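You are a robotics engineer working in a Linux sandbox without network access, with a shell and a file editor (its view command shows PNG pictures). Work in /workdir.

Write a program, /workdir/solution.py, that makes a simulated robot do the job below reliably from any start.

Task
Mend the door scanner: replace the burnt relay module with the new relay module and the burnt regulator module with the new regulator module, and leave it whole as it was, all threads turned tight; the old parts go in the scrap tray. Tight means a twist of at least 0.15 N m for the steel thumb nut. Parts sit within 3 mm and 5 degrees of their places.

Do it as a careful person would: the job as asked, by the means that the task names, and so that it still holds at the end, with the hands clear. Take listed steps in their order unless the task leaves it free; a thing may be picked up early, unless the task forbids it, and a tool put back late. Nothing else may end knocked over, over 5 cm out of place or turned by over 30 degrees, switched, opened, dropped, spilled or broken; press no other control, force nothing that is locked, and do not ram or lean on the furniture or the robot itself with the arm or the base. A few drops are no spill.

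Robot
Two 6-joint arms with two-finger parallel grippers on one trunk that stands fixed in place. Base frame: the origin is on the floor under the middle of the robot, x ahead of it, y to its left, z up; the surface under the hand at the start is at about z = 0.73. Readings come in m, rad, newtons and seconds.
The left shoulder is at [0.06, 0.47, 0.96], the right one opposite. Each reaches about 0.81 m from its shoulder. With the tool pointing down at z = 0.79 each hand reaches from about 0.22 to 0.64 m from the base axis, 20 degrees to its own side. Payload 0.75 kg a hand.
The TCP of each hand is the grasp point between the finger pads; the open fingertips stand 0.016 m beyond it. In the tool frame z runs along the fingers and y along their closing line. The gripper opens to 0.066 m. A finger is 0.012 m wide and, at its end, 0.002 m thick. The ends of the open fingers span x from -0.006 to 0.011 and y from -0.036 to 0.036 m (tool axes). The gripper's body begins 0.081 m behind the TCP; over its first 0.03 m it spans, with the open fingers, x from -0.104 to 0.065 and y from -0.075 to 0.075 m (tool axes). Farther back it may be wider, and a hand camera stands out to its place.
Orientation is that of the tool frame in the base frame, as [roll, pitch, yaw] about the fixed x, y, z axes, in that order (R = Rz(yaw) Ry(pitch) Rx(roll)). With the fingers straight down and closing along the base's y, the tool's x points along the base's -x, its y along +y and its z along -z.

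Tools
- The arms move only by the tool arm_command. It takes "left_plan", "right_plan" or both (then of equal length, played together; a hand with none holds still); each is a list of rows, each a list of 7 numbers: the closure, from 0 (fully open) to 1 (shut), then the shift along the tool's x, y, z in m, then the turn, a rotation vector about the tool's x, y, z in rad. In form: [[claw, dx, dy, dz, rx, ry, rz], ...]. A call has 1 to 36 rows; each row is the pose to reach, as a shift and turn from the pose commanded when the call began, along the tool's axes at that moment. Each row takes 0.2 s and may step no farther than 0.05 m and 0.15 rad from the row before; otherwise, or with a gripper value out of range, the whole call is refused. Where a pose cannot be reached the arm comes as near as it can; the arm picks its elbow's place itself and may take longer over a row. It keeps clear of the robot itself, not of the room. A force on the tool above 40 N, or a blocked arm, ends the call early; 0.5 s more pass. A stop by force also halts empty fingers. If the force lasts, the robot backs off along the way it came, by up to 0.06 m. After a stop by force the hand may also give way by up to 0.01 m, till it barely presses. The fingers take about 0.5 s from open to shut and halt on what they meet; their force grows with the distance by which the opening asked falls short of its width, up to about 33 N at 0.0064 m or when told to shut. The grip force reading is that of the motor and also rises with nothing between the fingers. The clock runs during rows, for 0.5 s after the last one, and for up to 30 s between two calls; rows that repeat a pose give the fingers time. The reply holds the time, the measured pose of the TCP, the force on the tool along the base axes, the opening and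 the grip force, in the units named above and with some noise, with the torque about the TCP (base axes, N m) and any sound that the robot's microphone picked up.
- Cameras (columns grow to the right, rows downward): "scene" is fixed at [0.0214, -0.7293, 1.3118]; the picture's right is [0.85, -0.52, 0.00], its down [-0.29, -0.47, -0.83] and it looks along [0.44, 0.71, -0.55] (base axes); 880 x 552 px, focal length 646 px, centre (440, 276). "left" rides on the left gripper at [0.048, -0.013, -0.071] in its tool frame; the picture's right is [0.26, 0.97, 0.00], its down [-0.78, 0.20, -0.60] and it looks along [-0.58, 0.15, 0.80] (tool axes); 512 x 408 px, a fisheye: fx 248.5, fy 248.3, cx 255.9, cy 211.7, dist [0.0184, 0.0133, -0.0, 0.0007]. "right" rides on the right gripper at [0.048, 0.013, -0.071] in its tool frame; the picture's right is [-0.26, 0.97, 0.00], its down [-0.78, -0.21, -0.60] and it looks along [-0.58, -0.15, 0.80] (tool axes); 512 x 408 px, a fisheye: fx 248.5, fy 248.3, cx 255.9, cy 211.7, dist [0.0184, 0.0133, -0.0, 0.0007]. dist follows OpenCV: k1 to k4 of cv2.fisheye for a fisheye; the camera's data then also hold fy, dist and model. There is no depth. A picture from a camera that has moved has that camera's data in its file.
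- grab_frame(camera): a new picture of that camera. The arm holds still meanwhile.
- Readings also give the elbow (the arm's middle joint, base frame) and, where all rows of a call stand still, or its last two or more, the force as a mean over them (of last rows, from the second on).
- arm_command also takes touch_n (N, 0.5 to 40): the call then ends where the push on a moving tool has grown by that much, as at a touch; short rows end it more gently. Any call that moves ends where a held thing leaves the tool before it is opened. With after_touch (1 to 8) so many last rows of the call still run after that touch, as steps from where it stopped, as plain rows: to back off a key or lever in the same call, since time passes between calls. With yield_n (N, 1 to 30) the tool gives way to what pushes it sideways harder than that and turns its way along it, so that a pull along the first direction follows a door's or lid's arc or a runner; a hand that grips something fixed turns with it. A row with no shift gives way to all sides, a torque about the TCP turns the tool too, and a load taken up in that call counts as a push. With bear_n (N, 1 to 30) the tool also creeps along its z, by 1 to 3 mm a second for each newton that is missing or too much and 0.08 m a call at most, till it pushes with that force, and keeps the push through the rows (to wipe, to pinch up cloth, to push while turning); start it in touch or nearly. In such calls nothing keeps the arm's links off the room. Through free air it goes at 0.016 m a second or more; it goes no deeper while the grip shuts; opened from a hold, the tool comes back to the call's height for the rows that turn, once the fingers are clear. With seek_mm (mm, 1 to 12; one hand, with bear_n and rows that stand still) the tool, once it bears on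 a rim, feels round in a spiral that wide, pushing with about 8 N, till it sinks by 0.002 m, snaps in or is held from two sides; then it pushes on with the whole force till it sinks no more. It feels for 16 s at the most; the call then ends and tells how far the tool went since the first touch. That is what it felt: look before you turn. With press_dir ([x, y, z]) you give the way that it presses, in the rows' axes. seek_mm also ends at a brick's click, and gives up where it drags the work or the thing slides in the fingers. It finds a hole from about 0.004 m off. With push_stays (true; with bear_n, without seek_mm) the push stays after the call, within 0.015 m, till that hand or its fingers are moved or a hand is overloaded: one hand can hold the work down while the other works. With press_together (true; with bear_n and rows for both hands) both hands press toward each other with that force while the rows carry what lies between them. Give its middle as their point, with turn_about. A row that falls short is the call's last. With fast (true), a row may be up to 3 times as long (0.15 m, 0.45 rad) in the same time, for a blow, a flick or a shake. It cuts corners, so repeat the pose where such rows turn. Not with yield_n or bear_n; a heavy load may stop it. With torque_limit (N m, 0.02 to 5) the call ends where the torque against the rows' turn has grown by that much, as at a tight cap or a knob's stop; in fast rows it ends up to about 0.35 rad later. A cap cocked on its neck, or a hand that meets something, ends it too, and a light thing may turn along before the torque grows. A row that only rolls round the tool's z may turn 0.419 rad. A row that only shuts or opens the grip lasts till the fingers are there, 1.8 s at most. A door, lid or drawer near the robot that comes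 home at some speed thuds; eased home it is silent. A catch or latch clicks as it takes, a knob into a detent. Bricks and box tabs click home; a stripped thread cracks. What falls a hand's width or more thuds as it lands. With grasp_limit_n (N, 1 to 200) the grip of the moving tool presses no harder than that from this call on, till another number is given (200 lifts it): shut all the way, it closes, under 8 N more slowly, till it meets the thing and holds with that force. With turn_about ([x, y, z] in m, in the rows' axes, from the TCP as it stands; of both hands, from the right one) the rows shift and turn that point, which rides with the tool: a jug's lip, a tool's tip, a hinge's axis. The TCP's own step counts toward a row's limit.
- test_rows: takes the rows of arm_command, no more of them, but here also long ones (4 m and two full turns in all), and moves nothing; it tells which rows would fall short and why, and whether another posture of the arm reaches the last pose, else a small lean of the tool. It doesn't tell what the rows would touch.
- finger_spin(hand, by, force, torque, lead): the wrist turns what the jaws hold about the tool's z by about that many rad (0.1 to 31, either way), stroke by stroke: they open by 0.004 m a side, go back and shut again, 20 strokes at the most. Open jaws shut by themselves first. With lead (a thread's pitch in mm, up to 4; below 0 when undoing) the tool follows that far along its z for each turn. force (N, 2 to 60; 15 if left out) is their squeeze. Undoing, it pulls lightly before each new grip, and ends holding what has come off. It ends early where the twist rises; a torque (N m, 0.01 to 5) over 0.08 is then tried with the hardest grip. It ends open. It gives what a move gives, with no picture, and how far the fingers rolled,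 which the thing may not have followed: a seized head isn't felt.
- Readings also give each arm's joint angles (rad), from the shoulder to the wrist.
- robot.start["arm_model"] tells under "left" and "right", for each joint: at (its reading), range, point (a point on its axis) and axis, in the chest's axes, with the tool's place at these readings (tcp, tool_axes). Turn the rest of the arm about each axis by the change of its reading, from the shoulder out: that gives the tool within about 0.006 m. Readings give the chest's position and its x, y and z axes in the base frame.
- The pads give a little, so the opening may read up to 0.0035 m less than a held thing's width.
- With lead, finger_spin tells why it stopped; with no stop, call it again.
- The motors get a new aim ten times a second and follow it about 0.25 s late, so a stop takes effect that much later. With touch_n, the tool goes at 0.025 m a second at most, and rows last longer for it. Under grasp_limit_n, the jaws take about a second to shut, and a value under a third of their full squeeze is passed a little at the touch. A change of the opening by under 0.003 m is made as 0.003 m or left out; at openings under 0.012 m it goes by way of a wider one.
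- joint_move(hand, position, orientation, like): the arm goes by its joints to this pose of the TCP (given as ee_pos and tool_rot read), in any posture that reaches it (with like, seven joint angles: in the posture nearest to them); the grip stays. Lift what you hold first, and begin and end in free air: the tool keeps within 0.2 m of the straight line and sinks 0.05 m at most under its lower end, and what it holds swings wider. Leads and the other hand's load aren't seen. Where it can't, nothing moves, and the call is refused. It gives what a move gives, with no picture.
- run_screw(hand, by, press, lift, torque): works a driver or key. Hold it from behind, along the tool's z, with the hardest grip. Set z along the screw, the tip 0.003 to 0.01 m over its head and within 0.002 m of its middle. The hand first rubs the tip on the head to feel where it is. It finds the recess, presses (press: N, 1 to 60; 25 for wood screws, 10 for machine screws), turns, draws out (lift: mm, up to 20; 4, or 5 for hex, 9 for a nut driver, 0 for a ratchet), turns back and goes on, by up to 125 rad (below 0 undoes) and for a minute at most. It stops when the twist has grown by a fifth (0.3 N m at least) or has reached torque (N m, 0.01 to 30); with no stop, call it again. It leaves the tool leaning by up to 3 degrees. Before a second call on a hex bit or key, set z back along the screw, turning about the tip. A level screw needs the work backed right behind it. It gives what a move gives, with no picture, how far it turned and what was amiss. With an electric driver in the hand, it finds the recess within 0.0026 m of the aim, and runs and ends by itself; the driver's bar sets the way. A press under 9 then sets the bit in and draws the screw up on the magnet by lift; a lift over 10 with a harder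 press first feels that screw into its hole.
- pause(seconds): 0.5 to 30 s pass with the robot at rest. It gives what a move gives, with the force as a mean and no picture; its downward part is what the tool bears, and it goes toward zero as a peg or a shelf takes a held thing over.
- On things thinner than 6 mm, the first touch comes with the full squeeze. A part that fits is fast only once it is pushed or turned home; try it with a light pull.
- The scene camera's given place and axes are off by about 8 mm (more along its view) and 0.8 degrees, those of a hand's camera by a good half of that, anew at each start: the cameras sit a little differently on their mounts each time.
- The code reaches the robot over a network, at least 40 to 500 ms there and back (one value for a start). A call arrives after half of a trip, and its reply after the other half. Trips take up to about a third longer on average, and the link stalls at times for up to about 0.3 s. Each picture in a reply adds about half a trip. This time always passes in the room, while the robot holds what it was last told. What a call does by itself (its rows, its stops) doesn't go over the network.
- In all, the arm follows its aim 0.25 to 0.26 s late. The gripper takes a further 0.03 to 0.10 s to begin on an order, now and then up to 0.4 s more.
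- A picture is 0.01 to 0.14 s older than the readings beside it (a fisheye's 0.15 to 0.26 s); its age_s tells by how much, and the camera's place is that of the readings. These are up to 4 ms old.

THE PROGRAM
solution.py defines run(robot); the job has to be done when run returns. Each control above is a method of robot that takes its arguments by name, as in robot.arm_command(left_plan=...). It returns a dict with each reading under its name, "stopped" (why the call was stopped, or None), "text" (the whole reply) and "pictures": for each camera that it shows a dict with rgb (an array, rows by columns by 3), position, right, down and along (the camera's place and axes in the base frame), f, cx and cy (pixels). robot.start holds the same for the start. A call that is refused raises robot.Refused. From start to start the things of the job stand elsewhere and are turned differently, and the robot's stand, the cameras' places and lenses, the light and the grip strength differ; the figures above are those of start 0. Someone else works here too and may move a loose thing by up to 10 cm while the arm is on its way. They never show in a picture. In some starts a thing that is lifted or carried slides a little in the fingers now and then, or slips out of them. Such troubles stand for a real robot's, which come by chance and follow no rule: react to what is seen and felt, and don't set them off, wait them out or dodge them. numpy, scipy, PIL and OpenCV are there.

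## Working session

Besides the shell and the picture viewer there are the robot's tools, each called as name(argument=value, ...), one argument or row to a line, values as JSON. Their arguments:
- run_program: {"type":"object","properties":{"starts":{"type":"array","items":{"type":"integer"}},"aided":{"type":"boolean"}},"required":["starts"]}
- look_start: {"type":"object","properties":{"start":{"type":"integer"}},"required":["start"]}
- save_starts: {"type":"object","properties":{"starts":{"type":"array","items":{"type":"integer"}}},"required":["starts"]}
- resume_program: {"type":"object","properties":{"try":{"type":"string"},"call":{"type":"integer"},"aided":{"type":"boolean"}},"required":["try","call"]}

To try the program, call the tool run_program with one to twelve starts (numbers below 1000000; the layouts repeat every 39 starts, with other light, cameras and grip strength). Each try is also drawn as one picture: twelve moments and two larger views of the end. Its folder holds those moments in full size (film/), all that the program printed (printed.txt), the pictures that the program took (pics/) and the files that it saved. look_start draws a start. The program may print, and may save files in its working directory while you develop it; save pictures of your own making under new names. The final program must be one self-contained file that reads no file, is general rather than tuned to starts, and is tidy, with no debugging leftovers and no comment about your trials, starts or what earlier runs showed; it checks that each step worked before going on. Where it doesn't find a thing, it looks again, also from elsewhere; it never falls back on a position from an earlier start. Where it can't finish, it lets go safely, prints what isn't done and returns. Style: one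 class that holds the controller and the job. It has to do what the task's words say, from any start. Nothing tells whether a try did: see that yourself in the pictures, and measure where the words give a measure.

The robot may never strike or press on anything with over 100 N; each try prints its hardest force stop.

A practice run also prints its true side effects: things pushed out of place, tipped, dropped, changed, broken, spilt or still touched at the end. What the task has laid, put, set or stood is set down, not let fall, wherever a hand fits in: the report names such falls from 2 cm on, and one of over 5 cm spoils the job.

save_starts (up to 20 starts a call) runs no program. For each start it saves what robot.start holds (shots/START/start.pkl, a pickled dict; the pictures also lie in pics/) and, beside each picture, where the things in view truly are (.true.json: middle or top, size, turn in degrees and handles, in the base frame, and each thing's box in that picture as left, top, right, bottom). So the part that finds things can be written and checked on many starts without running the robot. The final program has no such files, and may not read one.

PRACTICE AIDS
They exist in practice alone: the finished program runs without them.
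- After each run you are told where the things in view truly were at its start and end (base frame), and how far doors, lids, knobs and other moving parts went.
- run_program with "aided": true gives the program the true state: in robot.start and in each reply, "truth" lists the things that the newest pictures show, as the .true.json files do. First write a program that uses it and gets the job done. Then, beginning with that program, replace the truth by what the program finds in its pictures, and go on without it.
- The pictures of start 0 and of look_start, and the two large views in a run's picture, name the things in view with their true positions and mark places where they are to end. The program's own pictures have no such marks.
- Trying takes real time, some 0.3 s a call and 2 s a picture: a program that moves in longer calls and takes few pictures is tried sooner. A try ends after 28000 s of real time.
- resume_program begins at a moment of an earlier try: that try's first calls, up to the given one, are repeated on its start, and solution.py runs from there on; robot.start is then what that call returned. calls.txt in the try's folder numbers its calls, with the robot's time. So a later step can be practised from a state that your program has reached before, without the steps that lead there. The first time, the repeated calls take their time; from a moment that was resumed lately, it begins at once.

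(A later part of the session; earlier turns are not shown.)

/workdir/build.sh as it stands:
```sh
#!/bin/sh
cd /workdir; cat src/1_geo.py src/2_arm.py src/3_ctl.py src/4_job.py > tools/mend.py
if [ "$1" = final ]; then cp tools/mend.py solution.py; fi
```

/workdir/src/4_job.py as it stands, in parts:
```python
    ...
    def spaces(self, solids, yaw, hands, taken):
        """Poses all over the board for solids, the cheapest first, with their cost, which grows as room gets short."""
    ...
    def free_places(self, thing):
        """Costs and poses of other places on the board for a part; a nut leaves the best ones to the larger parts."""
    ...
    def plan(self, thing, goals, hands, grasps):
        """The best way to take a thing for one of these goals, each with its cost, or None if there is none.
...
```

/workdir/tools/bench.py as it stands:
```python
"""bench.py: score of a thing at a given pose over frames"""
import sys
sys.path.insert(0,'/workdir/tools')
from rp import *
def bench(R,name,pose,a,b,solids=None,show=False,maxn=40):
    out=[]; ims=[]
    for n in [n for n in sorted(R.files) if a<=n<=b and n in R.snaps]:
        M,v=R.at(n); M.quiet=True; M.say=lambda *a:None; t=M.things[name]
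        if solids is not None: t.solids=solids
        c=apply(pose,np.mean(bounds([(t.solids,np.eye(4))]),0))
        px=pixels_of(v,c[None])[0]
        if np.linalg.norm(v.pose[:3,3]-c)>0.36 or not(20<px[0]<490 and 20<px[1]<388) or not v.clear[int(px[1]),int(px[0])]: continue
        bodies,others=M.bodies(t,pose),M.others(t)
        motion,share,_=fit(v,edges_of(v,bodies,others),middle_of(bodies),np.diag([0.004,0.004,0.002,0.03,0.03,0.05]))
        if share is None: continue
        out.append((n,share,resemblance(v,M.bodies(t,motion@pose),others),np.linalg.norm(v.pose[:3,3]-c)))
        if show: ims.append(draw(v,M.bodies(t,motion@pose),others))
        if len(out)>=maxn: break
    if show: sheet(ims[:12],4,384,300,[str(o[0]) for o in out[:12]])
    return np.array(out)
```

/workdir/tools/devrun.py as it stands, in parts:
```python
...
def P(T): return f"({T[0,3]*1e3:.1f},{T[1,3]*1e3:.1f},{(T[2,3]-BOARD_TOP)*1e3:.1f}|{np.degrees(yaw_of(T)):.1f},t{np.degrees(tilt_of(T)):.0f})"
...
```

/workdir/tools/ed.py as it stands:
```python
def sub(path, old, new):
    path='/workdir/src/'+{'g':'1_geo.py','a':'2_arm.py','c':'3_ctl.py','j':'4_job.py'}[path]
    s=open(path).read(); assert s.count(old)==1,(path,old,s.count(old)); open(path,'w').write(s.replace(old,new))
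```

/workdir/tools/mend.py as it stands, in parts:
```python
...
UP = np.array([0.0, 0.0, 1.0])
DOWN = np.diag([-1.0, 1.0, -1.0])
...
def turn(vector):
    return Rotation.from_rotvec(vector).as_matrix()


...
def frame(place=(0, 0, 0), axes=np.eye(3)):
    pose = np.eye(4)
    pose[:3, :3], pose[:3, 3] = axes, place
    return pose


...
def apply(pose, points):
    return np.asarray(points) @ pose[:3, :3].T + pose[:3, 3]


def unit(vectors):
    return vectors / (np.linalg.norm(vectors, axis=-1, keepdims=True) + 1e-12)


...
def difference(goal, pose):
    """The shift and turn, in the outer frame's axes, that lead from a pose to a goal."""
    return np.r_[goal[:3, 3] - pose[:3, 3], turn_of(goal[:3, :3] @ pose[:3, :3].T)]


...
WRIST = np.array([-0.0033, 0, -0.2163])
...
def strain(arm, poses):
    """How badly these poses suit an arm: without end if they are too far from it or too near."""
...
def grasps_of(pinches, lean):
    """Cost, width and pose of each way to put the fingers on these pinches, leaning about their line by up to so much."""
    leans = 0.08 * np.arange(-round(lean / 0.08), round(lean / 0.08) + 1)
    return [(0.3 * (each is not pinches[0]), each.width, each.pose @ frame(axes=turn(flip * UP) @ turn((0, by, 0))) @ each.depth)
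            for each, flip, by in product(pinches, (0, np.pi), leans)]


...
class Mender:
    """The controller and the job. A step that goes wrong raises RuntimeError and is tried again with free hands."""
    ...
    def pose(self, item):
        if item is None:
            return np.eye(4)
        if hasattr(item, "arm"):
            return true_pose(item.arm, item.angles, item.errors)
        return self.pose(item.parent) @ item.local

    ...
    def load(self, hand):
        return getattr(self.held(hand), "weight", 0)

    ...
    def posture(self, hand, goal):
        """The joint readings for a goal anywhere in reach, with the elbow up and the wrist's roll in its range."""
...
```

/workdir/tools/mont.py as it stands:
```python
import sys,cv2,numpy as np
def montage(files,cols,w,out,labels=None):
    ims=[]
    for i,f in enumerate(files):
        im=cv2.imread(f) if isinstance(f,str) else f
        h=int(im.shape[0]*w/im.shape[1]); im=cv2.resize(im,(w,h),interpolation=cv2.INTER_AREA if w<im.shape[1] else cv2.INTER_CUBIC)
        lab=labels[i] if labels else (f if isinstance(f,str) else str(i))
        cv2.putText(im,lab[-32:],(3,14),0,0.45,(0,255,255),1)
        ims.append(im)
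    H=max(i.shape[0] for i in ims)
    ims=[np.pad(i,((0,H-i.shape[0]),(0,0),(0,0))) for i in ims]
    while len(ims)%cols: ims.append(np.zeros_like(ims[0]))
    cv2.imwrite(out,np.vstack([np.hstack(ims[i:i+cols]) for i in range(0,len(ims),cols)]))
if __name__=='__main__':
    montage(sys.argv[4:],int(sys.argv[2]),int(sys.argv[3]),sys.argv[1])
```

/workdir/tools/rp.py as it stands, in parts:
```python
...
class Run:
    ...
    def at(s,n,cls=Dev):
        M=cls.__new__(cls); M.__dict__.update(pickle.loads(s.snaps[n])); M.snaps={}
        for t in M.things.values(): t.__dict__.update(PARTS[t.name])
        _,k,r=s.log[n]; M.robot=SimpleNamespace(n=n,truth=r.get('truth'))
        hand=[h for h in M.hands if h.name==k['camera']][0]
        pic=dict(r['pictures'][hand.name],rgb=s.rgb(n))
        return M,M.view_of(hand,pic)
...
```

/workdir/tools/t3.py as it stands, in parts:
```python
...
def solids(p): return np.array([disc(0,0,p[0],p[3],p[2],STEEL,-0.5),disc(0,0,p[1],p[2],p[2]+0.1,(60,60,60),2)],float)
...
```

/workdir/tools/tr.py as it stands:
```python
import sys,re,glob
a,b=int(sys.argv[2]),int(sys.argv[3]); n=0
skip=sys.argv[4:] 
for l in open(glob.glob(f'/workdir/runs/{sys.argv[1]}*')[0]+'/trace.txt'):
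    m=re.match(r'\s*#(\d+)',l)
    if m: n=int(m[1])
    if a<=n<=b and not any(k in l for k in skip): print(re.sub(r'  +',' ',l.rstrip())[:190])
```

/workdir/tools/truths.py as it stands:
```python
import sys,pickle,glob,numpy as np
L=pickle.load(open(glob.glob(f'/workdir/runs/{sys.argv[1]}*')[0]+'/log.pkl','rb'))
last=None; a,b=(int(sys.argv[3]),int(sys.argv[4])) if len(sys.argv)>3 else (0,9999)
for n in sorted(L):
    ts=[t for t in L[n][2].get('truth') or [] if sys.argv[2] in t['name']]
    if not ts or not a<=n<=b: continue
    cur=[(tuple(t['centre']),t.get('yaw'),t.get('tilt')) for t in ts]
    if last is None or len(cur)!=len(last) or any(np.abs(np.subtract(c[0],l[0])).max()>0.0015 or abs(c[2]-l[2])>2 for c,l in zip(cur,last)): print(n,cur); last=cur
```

View /workdir/runs/046_start60/film.png

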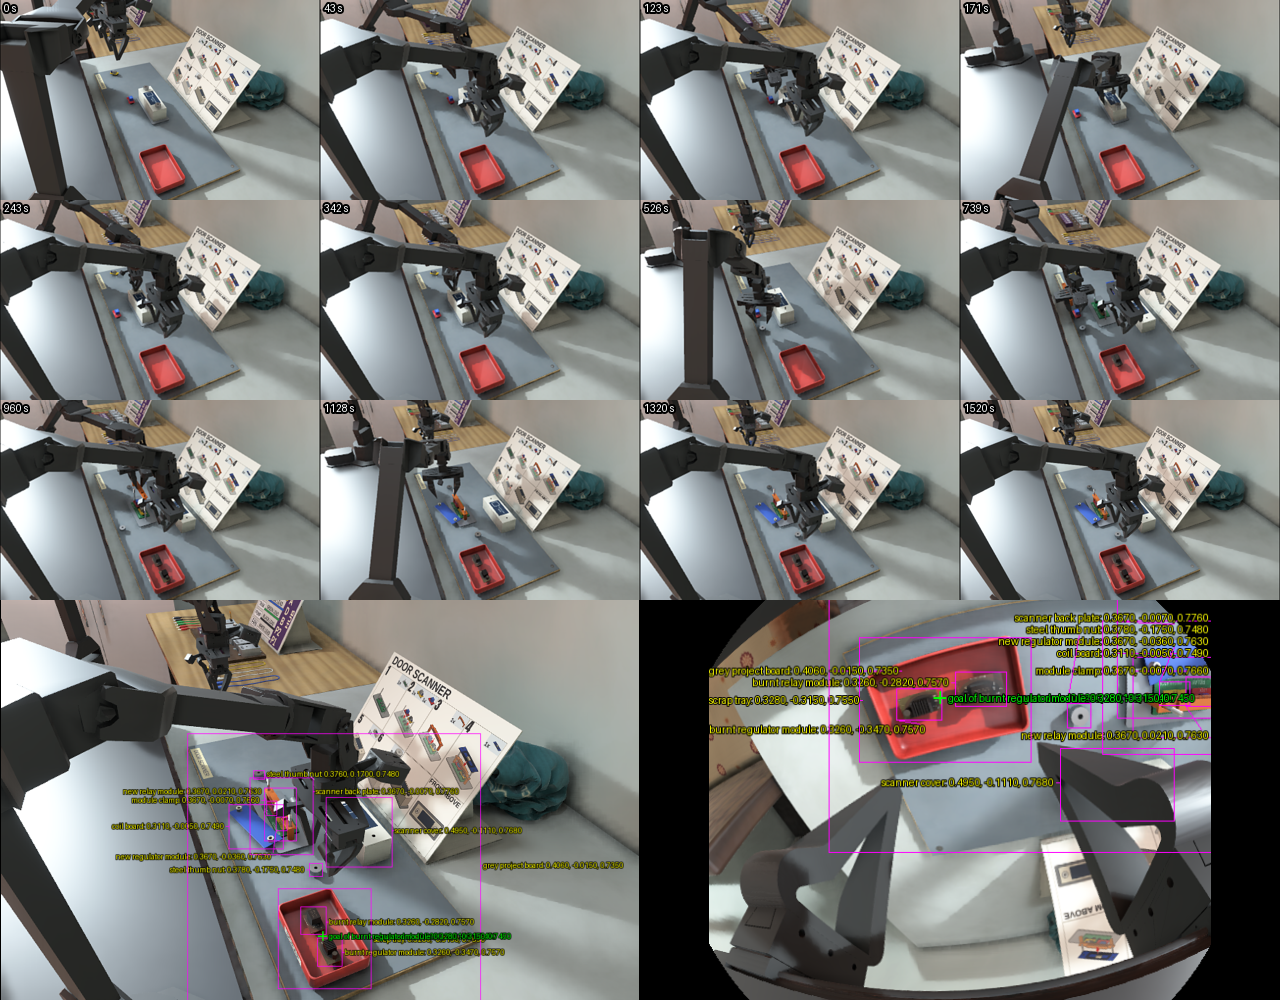

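```bash
cd /workdir && cat tools/plantest.py; ./py tools/tr.py 046_start60 664 815 | cut -c1-160 | awk '{$1="";print}' | sort | uniq -c | sort -rn | head; ./py tools/rp.py 046_start60 2 660 662 664
```

```text
from bench import *
import time
R=Run(sys.argv[1]); n=int(sys.argv[2]); name=sys.argv[3]
rng=np.random.default_rng(1)
for rest in eval(sys.argv[4]):
  for k in range(int(sys.argv[5])):
    M,v=R.at(min(R.files,key=lambda m:abs(m-n))); M.random=rng; M.rest=lambda h:None; M.setbacks=1
    M.robot.test_rows=lambda **k:{'text':''}
    t=M.things[name]; t.lost=False
    for _ in range(500):
        pose=standing((rng.uniform(0.3,0.55),rng.uniform(-0.3,0.3)),rng.uniform(-3.14,3.14))@lying(t.solids,rest)
        M.attach(t,None,pose)
        if M.misfit(t,pose)<0.002 and min(gap_between(M.box(t),bounds([b])) for b in M.others(t))>-0.01: break
    print(rest,P(pose),end=' '); M.plan(t,M.free_places(t),M.hands,grasps_of(t.pinches,np.pi))
      5  TEST left hand would fall short: row 7, 8, 9, 10 (row 7: the arm would meet the robot's body; short by 0.007 m and
      4  TEST left hand would fall short: row 8, 9, 10 (row 8: the arm would meet the robot's body; short by 0.025 m and 0.3
      4  TEST left hand would fall short: row 7, 8, 9, 10 (row 7: the arm would meet the robot's body; short by 0.008 m and
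      3  TEST left hand would fall short: row 8, 9, 10 (row 8: the arm would meet the robot's body; short by 0.024 m and 0.3
      2  TEST left hand would fall short: row 8, 9, 10 (row 8: the arm would meet the robot's body; short by 0.026 m and 0.4
      2  TEST left hand would fall short: row 8, 9, 10 (row 8: the arm would meet the robot's body; short by 0.024 m and 0.4
      2  TEST left hand would fall short: row 7, 8, 9, 10 (row 7: the arm would meet the robot's body; short by 0.006 m and
      1  trial 0.80 0.76 r0.53 r0.65 misfit 0.8 (311.3,-2.0,14.3|-100.7,t175)
      1  trial 0.76 0.80 r0.53 r0.65 misfit 0.8 (311.3,-2.0,14.3|-103.4,t175)
      1  trial 0.40 0.41 r0.49 r0.55 misfit 6.6 (312.2,-3.0,-1.8|12.3,t4)
```

View /workdir/view/m1.png

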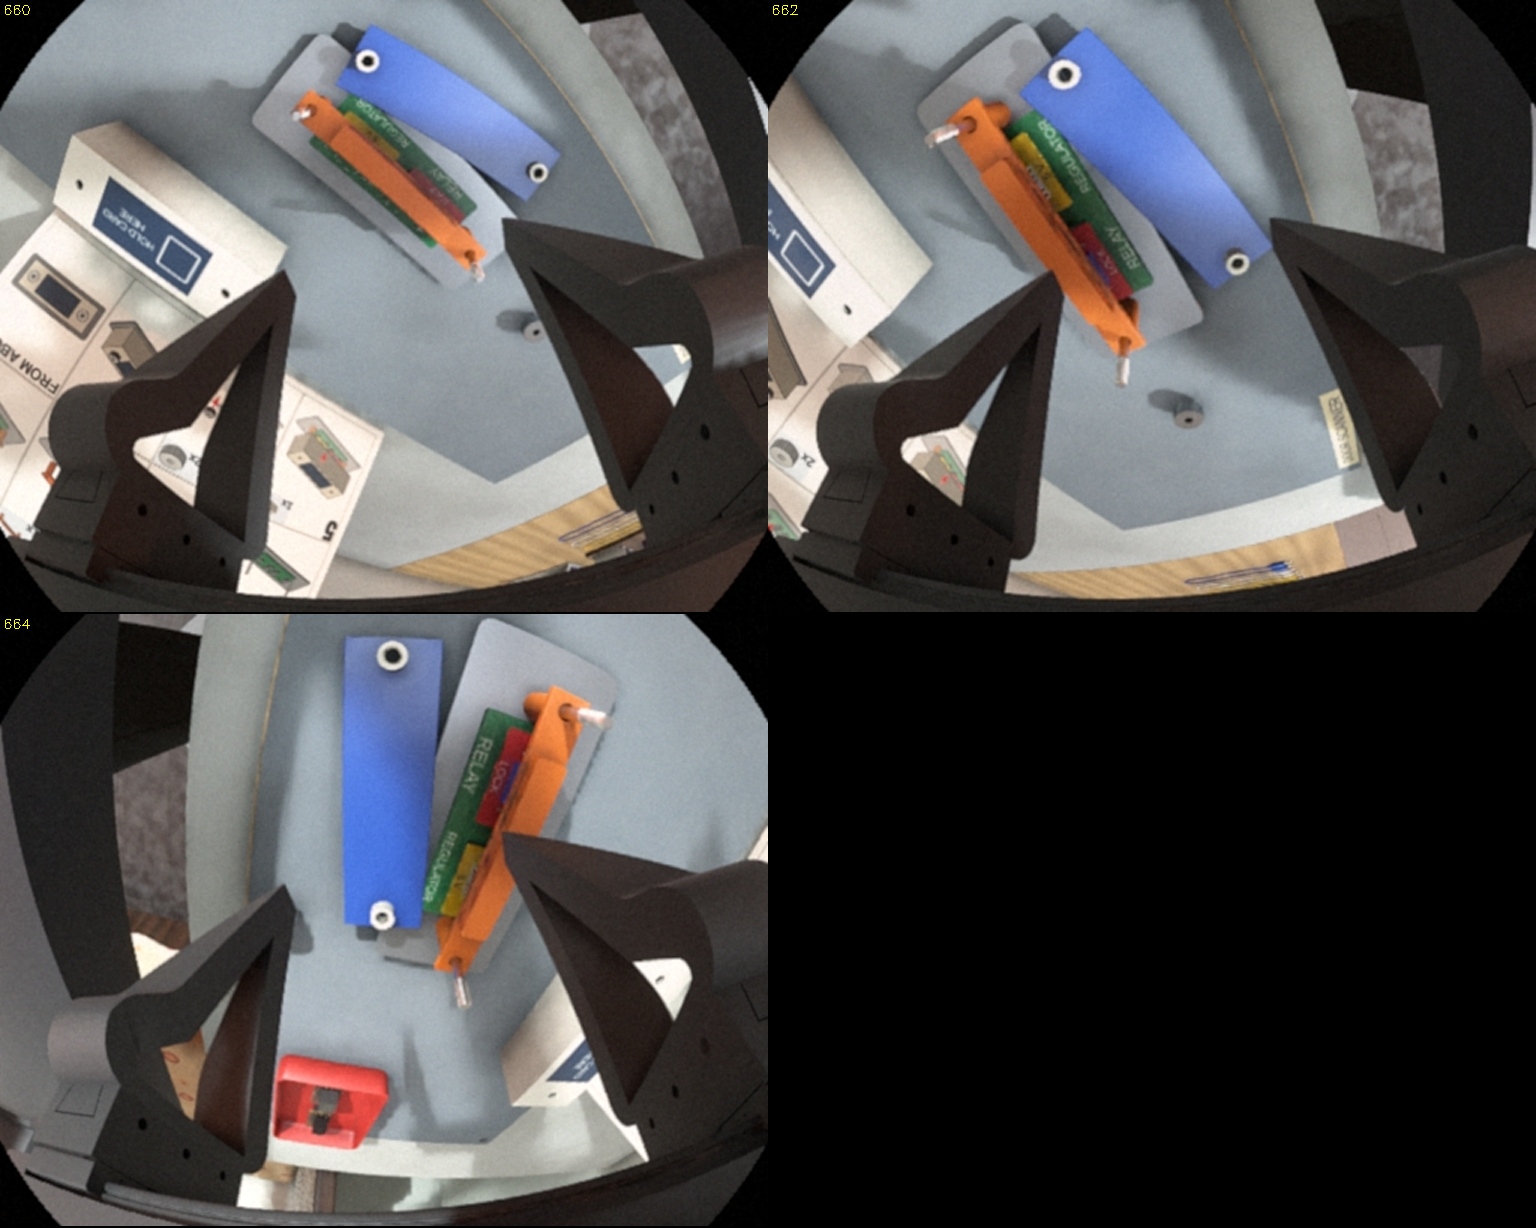

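```bash
cd /workdir && cat tools/bench.py | head -40; cat > tools/plandbg.py <<'EOF'
from rp import *
import collections
R=Run(sys.argv[1]); n=int(sys.argv[2]); name=sys.argv[3]
M,v=R.at(n); M.rest=lambda h:None; M.setbacks=1
t=M.things[name]
print(P(M.pose(t)),t.lost)
t.lost=False
M.robot.test_rows=lambda **k:{'text':''}
cnt=collections.Counter()
def reaches(hand,pose):
    r=Mender.reaches(M,hand,pose); w=apply(pose,WRIST)
    print(hand.name,P(pose),'wrist',np.round(w*1e3),r); return r and len(sys.argv)<5
M.reaches=reaches
M.plan(t,M.free_places(t),M.hands,grasps_of(t.pinches,np.pi))
EOF
./py tools/plandbg.py 046_start60 817 "coil board" | head -40; ./py - <<'EOF'
import pickle
L=pickle.load(open('runs/046_start60/log.pkl','rb'))
print([L[n][0][0]+list(L[n][1])[0][0] for n in range(664,815)])
EOF
./py tools/tr.py 046_start60 664 815 | grep TEST | cut -c1-130 | head -150 | awk 'NR%5==0'
```

```text
"""bench.py: score of a thing at a given pose over frames"""
import sys
sys.path.insert(0,'/workdir/tools')
from rp import *
def bench(R,name,pose,a,b,solids=None,show=False,maxn=40):
    out=[]; ims=[]
    for n in [n for n in sorted(R.files) if a<=n<=b and n in R.snaps]:
        M,v=R.at(n); M.quiet=True; M.say=lambda *a:None; t=M.things[name]
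        if solids is not None: t.solids=solids
        c=apply(pose,np.mean(bounds([(t.solids,np.eye(4))]),0))
        px=pixels_of(v,c[None])[0]
        if np.linalg.norm(v.pose[:3,3]-c)>0.36 or not(20<px[0]<490 and 20<px[1]<388) or not v.clear[int(px[1]),int(px[0])]: continue
        bodies,others=M.bodies(t,pose),M.others(t)
        motion,share,_=fit(v,edges_of(v,bodies,others),middle_of(bodies),np.diag([0.004,0.004,0.002,0.03,0.03,0.05]))
        if share is None: continue
        out.append((n,share,resemblance(v,M.bodies(t,motion@pose),others),np.linalg.norm(v.pose[:3,3]-c)))
        if show: ims.append(draw(v,M.bodies(t,motion@pose),others))
        if len(out)>=maxn: break
    if show: sheet(ims[:12],4,384,300,[str(o[0]) for o in out[:12]])
    return np.array(out)
(311.3,-2.0,14.3|-103.4,t175) False
left (297.4,62.2,7.7|26.1,t149) wrist [406.  98. 932.] True
left (493.3,220.4,21.6|0.0,t120) wrist [308. 220. 875.] False
left (489.3,270.5,21.6|0.0,t120) wrist [304. 270. 875.] False
left (450.0,301.3,21.6|0.0,t120) wrist [265. 301. 875.] False
left (500.4,320.3,21.6|0.0,t120) wrist [316. 320. 875.] False
left (451.0,351.3,21.6|0.0,t120) wrist [266. 351. 875.] False
left (297.2,62.2,7.3|28.6,t153) wrist [391.  96. 940.] True
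left (531.2,359.6,21.6|0.0,t120) wrist [346. 360. 875.] False
left (493.6,220.4,21.9|0.0,t120) wrist [309. 220. 875.] False
left (489.7,270.5,21.9|0.0,t120) wrist [305. 270. 875.] False
left (450.3,301.3,21.9|0.0,t120) wrist [265. 301. 875.] False
left (500.7,320.3,21.9|0.0,t120) wrist [316. 320. 875.] False
left (451.3,351.3,21.9|0.0,t120) wrist [266. 351. 875.] False
left (297.1,62.1,7.0|32.1,t158) wrist [376.  93. 947.] True
left (531.5,359.6,21.9|0.0,t120) wrist [347. 360. 875.] False
left (493.9,220.4,22.1|0.0,t120) wrist [309. 220. 875.] False
left (490.0,270.5,22.1|0.0,t120) wrist [305. 270. 875.] False
left (325.7,-66.4,16.2|178.5,t149) wrist [211. -79. 940.] True
left (450.6,301.3,22.1|0.0,t120) wrist [266. 301. 875.] False
left (501.0,320.3,22.1|0.0,t120) wrist [316. 320. 875.] False
left (451.6,351.3,22.1|0.0,t120) wrist [267. 351. 875.] False
left (538.8,244.4,21.6|0.0,t120) wrist [354. 244. 875.] False
left (297.1,62.1,6.6|37.3,t162) wrist [360.  90. 953.] True
left (493.6,220.4,21.9|0.0,t120) wrist [309. 220. 875.] False
left (494.3,220.4,22.2|0.0,t120) wrist [309. 220. 876.] False
left (531.8,359.6,22.1|0.0,t120) wrist [347. 360. 875.] False
left (489.7,270.5,21.9|0.0,t120) wrist [305. 270. 875.] False
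left (490.3,270.5,22.2|0.0,t120) wrist [305. 270. 876.] False
left (450.3,301.3,21.9|0.0,t120) wrist [265. 301. 875.] False
left (450.9,301.3,22.2|0.0,t120) wrist [266. 301. 876.] False
left (325.8,-66.4,15.9|176.0,t153) wrist [226. -75. 948.] True
right (325.7,-66.4,16.2|178.5,t149) wrist [211. -79. 940.] True
left (500.7,320.3,21.9|0.0,t120) wrist [316. 320. 875.] False
left (501.3,320.3,22.2|0.0,t120) wrist [316. 320. 876.] False
left (451.3,351.3,21.9|0.0,t120) wrist [266. 351. 875.] False
left (452.0,351.3,22.2|0.0,t120) wrist [267. 351. 876.] False
left (297.1,62.1,6.2|46.1,t167) wrist [343.  87. 957.] True
left (539.1,244.4,21.9|0.0,t120) wrist [354. 244. 875.] False
left (494.6,220.4,22.2|0.0,t120) wrist [310. 220. 876.] False
['gc', 'ar', 'ar', 'tl', 'tl', 'tl', 'tl', 'tl', 'tl', 'tr', 'tl', 'tl', 'tl', 'tr', 'tl', 'tr', 'tr', 'tl', 'tl', 'tl', 'tl', 'tl', 'tl', 'tr', 'tr', 'tl', 'tl', 'tr', 'tr', 'tl', 'tl', 'tl', 'tr', 'tr', 'tl', 'tr', 'tl', 'tl', 'tl', 'tl', 'tl', 'tl', 'tl', 'tl', 'tl', 'tr', 'tr', 'tl', 'tl', 'tl', 'tl', 'tr', 'tr', 'tl', 'tr', 'tl', 'tl', 'tl', 'tl', 'tl', 'tl', 'tl', 'tl', 'tr', 'tl', 'tl', 'tr', 'tr', 'tl', 'tl', 'tl', 'tr', 'tr', 'tl', 'tl', 'tl', 'tr', 'tl', 'tl', 'tl', 'tl', 'tl', 'tl', 'tl', 'tr', 'tr', 'tr', 'tl', 'tl', 'tl', 'tl', 'tl', 'tr', 'tl', 'tl', 'tl', 'tl', 'tl', 'tl', 'tl', 'tl', 'tr', 'tl', 'tr', 'tl', 'tl', 'tr', 'tl', 'tl', 'tl', 'tl', 'tl', 'tl', 'tl', 'tl', 'tl', 'tl', 'tl', 'tl', 'tl', 'tl', 'tl', 'tl', 'tr', 'tl', 'tl', 'tl', 'tl', 'tl', 'tl', 'tl', 'tl', 'tl', 'tl', 'tl', 'tl', 'tr', 'tl', 'tl', 'tl', 'tl', 'tl', 'tl', 'tl', 'tl', 'tr', 'tl', 'tr', 'tl', 'tr', 'tr']
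 #676 TEST left hand would fall short: row 10 (row 10: the arm would meet the robot's body; short by 0.02 m and 0.0 rad;
 #690 TEST left hand would fall short: row 8, 9, 10 (row 8: the arm would meet the robot's body; short by 0.024 m and 0.3
 #709 TEST right hand would fall short: row 10 (row 10: the arm would meet the robot's body; short by 0.012 m and 0.0 rad
 #759 TEST left hand would fall short: row 8, 9, 10 (row 8: the arm would meet the robot's body; short by 0.025 m and 0.3
 #777 TEST left hand would fall short: row 8, 9, 10 (row 8: the arm would meet the robot's body; short by 0.026 m and 0.4
 #794 TEST left hand would fall short: row 8, 9, 10 (row 8: the arm would meet the robot's body; short by 0.024 m and 0.4
 #808 TEST left hand would fall short: row 8, 9, 10 (row 8: the arm would meet the robot's body; short by 0.025 m and 0.4
```

```bash
cd /workdir && cat > /tmp/e.py <<'EOF'
from ed import sub
sub('a','''    """How badly these poses suit an arm: without end if they are too far from it or too near."""
    wrists = poses[..., :3, :3] @ WRIST + poses[..., :3, 3]
    ways = wrists - arm.points[1]
    reach, room = np.linalg.norm(ways, axis=-1), np.linalg.norm([ways[..., :2], wrists[..., :2]], axis=-1).min(0)
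    cost = 10 * np.maximum(reach - 0.565, 0) + 0.02 * (poses[..., :3, 0] * unit(ways)).sum(-1)
    return np.where((reach < 0.582) & (room > 0.22), cost, np.inf)
''','''    """How badly these poses suit an arm: without end if they are too far or too near, or the wrist can't bend to them."""
    wrists = poses[..., :3, :3] @ WRIST + poses[..., :3, 3]
    ways = wrists - arm.points[1]
    reach, room = np.linalg.norm(ways, axis=-1), np.linalg.norm([ways[..., :2], wrists[..., :2]], axis=-1).min(0)
    forearm = np.arcsin(ways[..., 2] / reach) - np.arccos(np.minimum(reach / 0.606, 1))
    bend = ((poses[..., :3, 2] * unit(ways * [1, 1, 0])).sum(-1) + 1j * poses[..., 2, 2]) * np.exp(-1j * forearm)
    cost = 10 * np.maximum(reach - 0.565, 0) + 0.02 * (poses[..., :3, 0] * unit(ways)).sum(-1)
    return np.where((reach < 0.582) & (room > 0.22) & (bend.imag < 0.05) & (np.abs(bend.real - 0.23) < 0.73), cost, np.inf)
''')
sub('c','''        """Whether a hand gets to a pose along its fingers, with its joints well in range and clear of the robot."""''',
'''        """Whether a hand gets to a pose along its fingers, with the wrist's roll well in range and clear of the robot."""''')
sub('c',''' or abs(there[3]) > 1.7 or not 0.25 < there[4] < 2.1 or abs(there[5]) > 2.9:''',''' or abs(there[5]) > 2.9:''')
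sub('j','''        hands, yaws = self.hands, np.pi * (np.arange(-3, 5) / 4 if thing.solids[0, 5] < 0.04 else np.arange(2))
''','''        hands, askew = self.hands, 0.5 * (thing.solids[0, 5] > 0.04)
''')
sub('j','''        return [(cost + 0.05 * abs(yaw) + 0.5 * (np.linalg.norm(difference(pose, self.pose(thing))[:3]) < 0.03), pose)
                for yaw in yaws for cost, pose in self.spaces(thing.solids, yaw, hands, taken)]
''','''        return [(cost + 0.05 * abs(yaw) + askew * abs(np.sin(yaw)) + 0.5 * (np.linalg.norm((pose - self.pose(thing))[:3, 3]) < 0.03), pose)
                for yaw in np.arange(-3, 5) * np.pi / 4 for cost, pose in self.spaces(thing.solids, yaw, hands, taken)]
''')
EOF
./py /tmp/e.py; ./build.sh; cat > /tmp/t.py <<'EOF'
from rp import *
R=Run('046_start60'); M,v=R.at(817); rng=np.random.default_rng(0); import collections; c=collections.Counter()
for k in range(1500):
    h=M.hands[k%2]; pose=frame((rng.uniform(.25,.6),rng.uniform(-.35,.35),.76),turn(np.r_[rng.normal(size=2)*.6,0])@turn(rng.uniform(-3,3)*UP)@DOWN)
    w=apply(pose,WRIST); way=w-h.arm.points[1]
    if np.linalg.norm(way)>0.58 or min(np.linalg.norm(way[:2]),np.linalg.norm(w[:2]))<0.22: continue
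    q=M.posture(h,pose); ok=not(abs(q[3])>1.7 or not .25<q[4]<2.1); s=strain(h.arm,pose)<np.inf
    c[ok,bool(s)]+=1
    if s and not ok: print(np.round(q,2).tolist())
print(c)
EOF
./py /tmp/t.py; ./py tools/plandbg.py 046_start60 817 "coil board" | tail
```

```text
[0.47, 0.6, 1.99, -1.71, 0.43, 3.04]
Counter({(True, True): 396, (False, False): 127, (True, False): 6, (False, True): 1})
(311.3,-2.0,14.3|-103.4,t175) False
left (297.4,62.2,7.7|26.1,t149) wrist [406.  98. 932.] True
left (325.7,-66.4,16.2|178.5,t149) wrist [211. -79. 940.] True
left (297.2,62.2,7.3|28.6,t153) wrist [391.  96. 940.] True
left (321.0,340.3,21.6|45.0,t120) wrist [190. 210. 875.] True
left (321.0,340.3,31.6|-135.0,t120) wrist [452. 471. 885.] True
#817 plan coil board 102 goals 0.9s left w12 o32 grasp[ 0.1 66.   2.2] at(297.4,62.2,7.7|26.1,t149) goal(366.1,292.0,21.6|45.0,t87) hand(321.0,340.3,21.6|45.0,t120)
```

```bash
cd /workdir && ./py tools/tr.py 046_start66 255 375 trial grip TEST settle| cut -c1-200 | head -70; ./py tools/truths.py 046_start66 "scrap tray" | head -20
```

```text
#256 put_aside cover
#258 plan cover 36 goals 0.3s left w58 o66 grasp[ 0. 0. 39.] at(368.9,1.0,45.0|-90.0,t180) goal(492.5,109.1,0.0|0.0,t0) hand(492.5,109.1,39.0|0.0,t180)
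#258 pick cover
#261 see l scanner: ok 0.89 d[ 0.3 -0.1 -0.1][ 0. 0. -0.3] (369.2,0.8,0.0|0.2,t0) err[-2.8 -4.2 0.5] dyaw -0.8 tilt 0
#263 see l scanner: ok 0.89 d[ 0.1 -0.3 -0.6][0. 0. 0.1] (369.3,0.5,0.0|0.3,t0) err[-2.7 -4.5 0.5] dyaw -0.7 tilt 0
#270 set_down left cover (492.5,109.1,0.0|0.0,t0)
#273 see l cover: ok 0.9 d[0. 0.1 1.2][ 0.2 -0.1 -0.1] (493.4,108.4,86.1|-0.2,t0) err[-2.6 -5.5 1.1] dyaw -0.2 tilt 0
#277 release left cover None (491.5,109.0,0.0|0.1,t0)
#281 see l cover: ok 0.96 d[-0.4 0.6 0.6][-0. -0. 0.1] (491.3,109.4,0.0|0.1,t0) err[-2.7 -5.6 0. ] dyaw -0.9 tilt 0
#281 ===== STEP 7 take_off ['coil board'] t=556
#285 put_aside coil board
#287 plan coil board 42 goals 0.5s right w14 o34 grasp[ 0. 0. 11.] at(369.4,0.4,50.0|89.2,t180) goal(485.1,-100.9,0.0|0.0,t0) hand(485.1,-100.9,11.0|0.0,t180)
#287 pick coil board
#290 see r scanner: ok 0.84 d[0. 1.9 0.3][ 0.1 -0. 0.1] (369.2,1.9,0.0|0.3,t0) err[-2.8 -3.1 0.5] dyaw -0.7 tilt 0
#292 see r scanner: ok 0.81 d[-0.2 -0.5 0.1][ 0. 0. -0.2] (369.0,1.5,0.0|0.1,t0) err[-3. -3.5 0.5] dyaw -0.9 tilt 0
#297 set_down right coil board (485.1,-100.9,0.0|0.0,t0)
#300 see r coil board: ok 0.92 d[0. 0.8 1.5][-0. -0. -0.1] (483.3,-97.4,86.1|-0.1,t1) err[-3.6 -5.5 0.2] dyaw -0.1 tilt 1
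#302 release right coil board None (483.6,-100.9,0.0|0.1,t0)
#306 see r coil board: ok 0.85 d[-0.4 -0.5 0.8][ 0.1 0. -0. ] (483.2,-101.2,0.0|0.2,t0) err[-3.8 -5.2 0. ] dyaw -0.8 tilt 0
#306 ===== STEP 8 take_off ['clamp'] t=587
#310 put_aside clamp
#312 plan clamp 42 goals 0.4s right w18 o38 grasp[ 0. 0. 28.] at(368.9,1.5,34.0|89.1,t180) goal(388.6,-229.8,0.0|0.0,t0) hand(388.6,-229.8,28.0|0.0,t180)
#312 pick clamp
#315 see r scanner: ok 0.78 d[-0.1 -0.5 0.1][-0. -0.1 0.1] (368.7,1.2,0.0|0.2,t0) err[-3.3 -3.8 0.5] dyaw -0.8 tilt 0
#317 see r scanner: ok 0.77 d[ 0.2 -0.4 -0.1][-0. -0.2 -0. ] (368.7,0.8,0.0|0.2,t0) err[-3.3 -4.2 0.5] dyaw -0.8 tilt 0
#321 set_down right clamp (388.6,-229.8,0.0|0.0,t0)
#324 see r clamp: ok 0.67 d[0.1 1.3 1.8][ 1.2 -0.2 0.1] (388.3,-226.4,88.7|0.1,t2) err[-3.9 -4. -0.8] dyaw 0.1 tilt 1
#326 release right clamp None (387.6,-229.7,0.0|0.1,t0)
#330 see r clamp: ok 0.81 d[-0.3 -0.5 0.6][ 0. -0. 0.1] (387.4,-230.1,0.0|0.2,t0) err[-4.6 -4.1 -2.5] dyaw 0.2 tilt 2
#330 ===== STEP 9 scrap ['burnt relay', 0.033] t=618
#333 look_over right [ 199. -119. 741.] 0.13 0
#335 see r scrap tray: NO 0.07 d[-2.5 2. 0.1][ 0. 0. -1.3] (199.3,-118.5,0.0|-0.5,t0) err[-179.7 146.5 0. ] dyaw -0.5 tilt 0
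#335 see r scrap tray: NO 0.07 d[-10. -0.7 0. ][-0. 0. 2.6] (199.3,-118.5,0.0|-0.5,t0) err[-179.7 146.5 0. ] dyaw -0.5 tilt 0
#335 lose scrap tray
Trouble: the scrap tray isn't where it was
#335 free_hands
#342 look_over right [ 199. -119. 755.] 0.17 0
#344 guesses scrap tray 0.8s 0.71(386.5,-272.5,-12.5|-1.2,t5) 0.37(380.3,-228.3,-6.8|5.1,t2) 0.01(577.8,196.4,-0.3|-0.1,t0)
#344 see r scrap tray: ok 0.41 d[ 4.2 -3.3 -0.1][0. 0. 0.7] (383.4,-270.1,0.0|-0.5,t0) err[ 4.4 -5.1 0. ] dyaw -0.5 tilt 0
#344 put_aside clamp
#347 plan clamp 36 goals 0.2s right w18 o38 grasp[ 0. 0. 28.] at(387.3,-230.1,28.0|90.0,t180) goal(553.9,-196.7,0.0|0.0,t0) hand(553.9,-196.7,28.0|0.0,t180)
#347 pick clamp
#349 see r clamp: ok 0.82 d[ 0.9 0.6 -0.1][-0. -0. 0.2] (388.0,-229.6,0.0|0.4,t0) err[-4. -3.6 -2.5] dyaw 0.4 tilt 2
#351 see r clamp: ok 0.76 d[-0.7 -0.3 -0.1][-0. 0. -0.3] (387.4,-229.8,0.0|0.1,t0) err[-4.6 -3.8 -2.5] dyaw 0.1 tilt 2
#354 set_down right clamp (553.9,-196.7,0.0|0.0,t0)
#357 see r clamp: ok 0.84 d[ 0.2 -0.2 1.3][-0.9 -0.2 0. ] (552.6,-198.1,39.2|0.1,t1) err[-4.4 -5.7 -1.3] dyaw 0.1 tilt 2
#359 release right clamp None (553.7,-196.4,0.0|0.2,t0)
#363 see r clamp: ok 0.86 d[ 0.4 0.4 -0.6][ 0. 0. -0.] (554.0,-196.2,0.0|0.1,t0) err[-5. -6.2 0.5] dyaw 0.1 tilt 0
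#363 look_over right [ 383. -270. 741.] 0.13 0
#366 see r scrap tray: ok 0.7 d[-9.7 0.8 -0.7][ 0.1 0.2 -0.1] (376.2,-269.4,0.0|-1.0,t0) err[-2.8 -4.4 0. ] dyaw -1.0 tilt 0
#366 pull right burnt relay (376.8,-236.4,4.0|-1.0,t0)
#366 hold_down left 0.086
#370 see l scanner: ok 0.82 d[0.6 0. 0. ][-0. -0.1 0.3] (367.3,0.7,0.0|-0.0,t0) err[-4.7 -4.3 0.5] dyaw -1.0 tilt 0
#375 pick burnt relay
0 [((0.379, -0.265, 0.755), -90.0, 0)]
775 [((0.381, -0.264, 0.755), -91.0, 0)]
```

```bash
cd /workdir && ./py tools/tr.py 046_start68 265 415 trial grip TEST settle| cut -c1-200 | head -90; ./py tools/truths.py 046_start68 "scrap tray" | head
```

```text
#273 set_down right cover (493.4,-109.5,0.0|0.0,t0)
 #274 STOPPED stopped in row 10 (right hand): the held thing left the tool; the commanded pose is now the measured one
Trouble: the cover has slipped out of the fingers
#274 free_hands
#274 lose cover
#282 look_over left [370. 4. 852.] 0.17 0
#285 guesses cover 4.6s 0.77(384.1,3.4,22.0|1.0,t20) 0.77(384.1,3.4,22.1|1.0,t20) 0.77(384.0,3.4,22.0|1.0,t20) 0.65(365.9,3.3,72.9|-2.0,t162)
#285 inspect cover (384.1,3.4,22.0|1.0,t20)
#285 look_over left [375. 3. 788.] 0.163 -0.302
#287 look_over left [375. 3. 788.] 0.163 2.098
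#289 guesses cover 7.1s 0.84(379.1,3.8,20.6|1.3,t14) 0.84(379.1,3.8,20.7|1.3,t14) 0.84(379.0,3.8,20.6|1.3,t14) 0.83(379.0,3.8,20.6|1.3,t14)
#289 guesses cover 7.1s 0.70(382.4,3.3,21.7|1.2,t19) 0.70(382.4,3.4,21.7|1.2,t19) 0.70(382.4,3.3,21.7|1.2,t19) 0.59(365.4,2.9,73.2|1.8,t162)
#289 inspected cover True (382.4,3.5,21.7|1.2,t18) None err[6.9 8.3 0.3] dyaw -0.8 tilt 5
#289 put_aside cover
#293 plan cover 32 goals 0.2s right w58 o66 grasp[-0. -1. 39.] at(370.1,2.2,58.7|-60.7,t161) goal(493.4,-109.5,0.0|0.0,t0) hand(493.4,-110.4,39.0|90.0,t175)
#293 pick cover
#296 see r cover: ok 0.55 d[ 0.9 0.1 -1.6][-0.2 0.4 0.2] (382.8,4.0,21.2|1.5,t18) err[ 1.4 7.8 -0.2] dyaw -0.5 tilt 17
#298 see r cover: NO 0.33 d[ 0.4 0.6 -1. ][-0.3 0.1 0.4] (382.8,4.0,21.2|1.5,t18) err[ 1.4 7.8 -0.2] dyaw -0.5 tilt 18
#298 see r cover: NO 0.27 d[-1.7 1. 0.1][ 0.1 0.1 -1.3] (382.8,4.0,21.2|1.5,t18) err[ 1.4 7.8 -0.2] dyaw -0.5 tilt 18
#298 lose cover
Trouble: the cover isn't where it was
#298 free_hands
#306 look_over left [374. 4. 788.] 0.17 0
#309 guesses cover 4.1s 0.78(380.0,3.5,20.8|1.2,t15) 0.78(379.9,3.4,20.7|1.2,t15) 0.78(380.0,3.5,20.8|1.2,t15) 0.78(380.8,3.5,20.9|1.2,t16)
#309 inspect cover (380.0,3.5,20.8|1.2,t15)
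#309 look_over left [373. 3. 788.] 0.16 -1.623
#311 look_over left [373. 3. 788.] 0.16 0.777
#313 guesses cover 6.6s 0.78(370.7,3.9,19.7|1.5,t5) 0.78(370.7,3.9,19.6|1.5,t5) 0.78(370.7,3.9,19.7|1.5,t5) 0.78(370.7,3.9,19.7|1.5,t5)
#313 guesses cover 6.8s 0.83(371.7,2.7,20.0|1.1,t5) 0.83(371.6,2.6,19.9|1.1,t5) 0.83(371.6,2.5,19.8|1.1,t5) 0.83(371.6,2.6,19.9|1.1,t5)
#313 inspected cover True (371.3,3.2,19.8|1.3,t5) None err[-4.1 7.1 -0.3] dyaw -0.7 tilt 17
#313 put_aside cover
#317 plan cover 32 goals 0.2s right w58 o66 grasp[-0. -1. 39.] at(367.8,2.1,58.6|-3.8,t173) goal(493.4,-109.5,0.0|0.0,t0) hand(493.4,-110.4,39.0|90.0,t175)
#317 pick cover
#320 see r cover: ok 0.58 d[1. 0.2 0.3][-0.2 -0.8 -0.4] (372.1,3.4,19.9|1.0,t6) err[-0.7 8.4 -0.2] dyaw -1.0 tilt 10
#322 see r cover: ok 0.8 d[1. 0. 0.8][-0. -1.6 0.2] (372.9,3.5,20.2|1.1,t7) err[-3.5 7.4 -0. ] dyaw -0.9 tilt 17
#325 set_down right cover (493.4,-109.5,0.0|0.0,t0)
#328 see r cover: ok 0.74 d[ 1.2 -0.2 1. ][-0.4 -1.8 0.1] (497.5,-111.7,89.9|0.0,t2) err[-2.5 4.6 -0.1] dyaw -1.0 tilt 5
#331 release right cover None (495.1,-108.2,0.0|-0.3,t0)
#335 see r cover: ok 0.97 d[ 0.5 0.3 -0.5][-0.1 0.1 0.2] (495.5,-108.1,0.0|-0.1,t0) err[-2.5 4.9 0. ] dyaw -1.1 tilt 0
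#335 ===== STEP 7 take_off ['coil board'] t=642
#339 put_aside coil board
#341 plan coil board 34 goals 0.4s left w14 o34 grasp[ 0. 0. 11.] at(368.9,3.2,50.0|88.2,t180) goal(393.4,237.0,0.0|0.0,t0) hand(393.4,237.0,11.0|0.0,t180)
#341 pick coil board
#344 see l scanner: ok 0.87 d[-0.4 0.4 0.4][ 0.1 -0.1 0.2] (368.5,3.5,0.0|1.1,t0) err[-0.5 7.5 0.5] dyaw -0.9 tilt 0
#346 see l scanner: ok 0.87 d[0.1 0.2 0.3][ 0. -0.1 0. ] (368.5,3.6,0.0|1.2,t0) err[-0.5 7.6 0.5] dyaw -0.8 tilt 0
#353 set_down left coil board (393.4,237.0,0.0|0.0,t0)
#356 see l coil board: ok 0.87 d[-0. 0.3 0.7][0.1 0. 0. ] (395.1,235.1,87.6|0.1,t1) err[4. 7.2 0.7] dyaw -0.9 tilt 1
#360 release left coil board None (392.1,238.6,0.0|-0.3,t0)
#364 see l coil board: ok 0.89 d[ 0.3 -0.4 0.6][-0.1 0. 0. ] (392.2,238.3,0.0|-0.3,t0) err[4.2 7.3 0. ] dyaw -1.3 tilt 0
#364 ===== STEP 8 take_off ['clamp'] t=676
#367 put_aside clamp
#369 plan clamp 32 goals 0.4s right w18 o38 grasp[ 0. 0. 28.] at(368.5,3.7,34.0|-91.8,t180) goal(371.7,-232.7,0.0|0.0,t0) hand(371.7,-232.7,28.0|0.0,t180)
#369 pick clamp
#372 see r scanner: ok 0.78 d[0.6 0.2 0.3][-0. -0.1 -0.1] (368.8,3.9,0.0|1.1,t0) err[-0.2 7.9 0.5] dyaw -0.9 tilt 0
#374 see r scanner: ok 0.71 d[-0. 0.2 0.5][-0. -0.1 0. ] (368.6,4.0,0.0|1.1,t0) err[-0.4 8. 0.5] dyaw -0.9 tilt 0
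#383 set_down right clamp (371.7,-232.7,0.0|0.0,t0)
#386 see r clamp: ok 0.55 d[ 0.1 1. -0.5][ 0.8 -0.2 -0. ] (375.1,-230.6,86.9|-0.2,t1) err[-5.2 7. -0.6] dyaw -1.2 tilt 1
#388 release right clamp None (372.2,-231.9,0.0|-0.0,t0)
#392 see r clamp: ok 0.75 d[-0.5 -0.4 0.2][0. 0. 0.2] (371.8,-232.2,0.0|0.2,t0) err[-6.2 7.8 -2.5] dyaw -0.8 tilt 2
#392 ===== STEP 9 scrap ['burnt relay', 0.033] t=709
#395 look_over right [ 200. -111. 741.] 0.13 0
#397 see r scrap tray: NO 0.02 d[-0.4 -0.8 -0. ][-0. 0. 0.1] (200.1,-111.2,0.0|-1.0,t0) err[-178.9 153.8 0. ] dyaw -1.0 tilt 0
#397 see r scrap tray: NO 0.05 d[-5.8 -1. -0. ][-0. 0. -2.3] (200.1,-111.2,0.0|-1.0,t0) err[-178.9 153.8 0. ] dyaw -1.0 tilt 0
#397 lose scrap tray
Trouble: the scrap tray isn't where it was
#397 free_hands
#404 lose clamp
#404 look_over right [ 200. -111. 755.] 0.17 0
#406 guesses clamp 4.3s 0.43(370.5,-233.0,6.5|-1.1,t3) 0.36(373.4,-232.5,1.7|-0.6,t2) 0.35(360.0,-233.5,12.8|0.6,t98) 0.33(387.5,-242.5,45.2|-89.5,t176)
#406 guesses scrap tray 1.0s 0.72(380.2,-260.6,-9.1|-1.5,t4) 0.64(388.9,-271.3,-17.6|-1.5,t1) 0.14(197.1,-90.4,0.7|-1.1,t0)
#406 see r scrap tray: ok 0.4 d[ 0.9 -2.1 -0.4][0. 0. 0.4] (376.0,-258.4,0.0|-1.1,t0) err[-3. 6.6 0. ] dyaw -1.1 tilt 0
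#406 look_over right [ 200. -111. 755.] 0.17 2
#408 guesses clamp 4.1s 0.54(372.1,-235.9,3.0|-2.2,t6) 0.51(369.8,-232.7,68.1|37.9,t176) 0.48(374.8,-241.5,-0.7|-0.6,t3) 0.38(387.7,-265.5,39.7|47.1,t180)
#408 inspect clamp (372.1,-235.9,3.0|-2.2,t6)
#408 look_over right [ 372. -233. 762.] 0.116 -0.872
#411 look_over right [ 372. -233. 762.] 0.116 1.528
#413 guesses clamp 6.5s 0.63(372.6,-232.7,0.9|0.4,t1) 0.46(370.6,-233.6,61.7|45.2,t177) 0.08(365.9,4.9,74.3|-1.3,t2) 0.02(407.7,-251.1,0.6|-1.7,t4)
#413 guesses clamp 6.2s 0.64(372.1,-233.5,1.9|-0.1,t3) 0.62(371.4,-233.4,1.8|-0.1,t4) 0.51(371.9,-230.8,63.8|-127.9,t178) 0.49(371.5,-234.3,52.0|116.7,t175)
#413 inspected clamp True (372.6,-233.0,2.1|0.1,t2) None err[-5.8 7.7 -0.4] dyaw -0.9 tilt 2
#413 put_aside clamp
0 [((0.379, -0.265, 0.755), -90.0, 0)]
```

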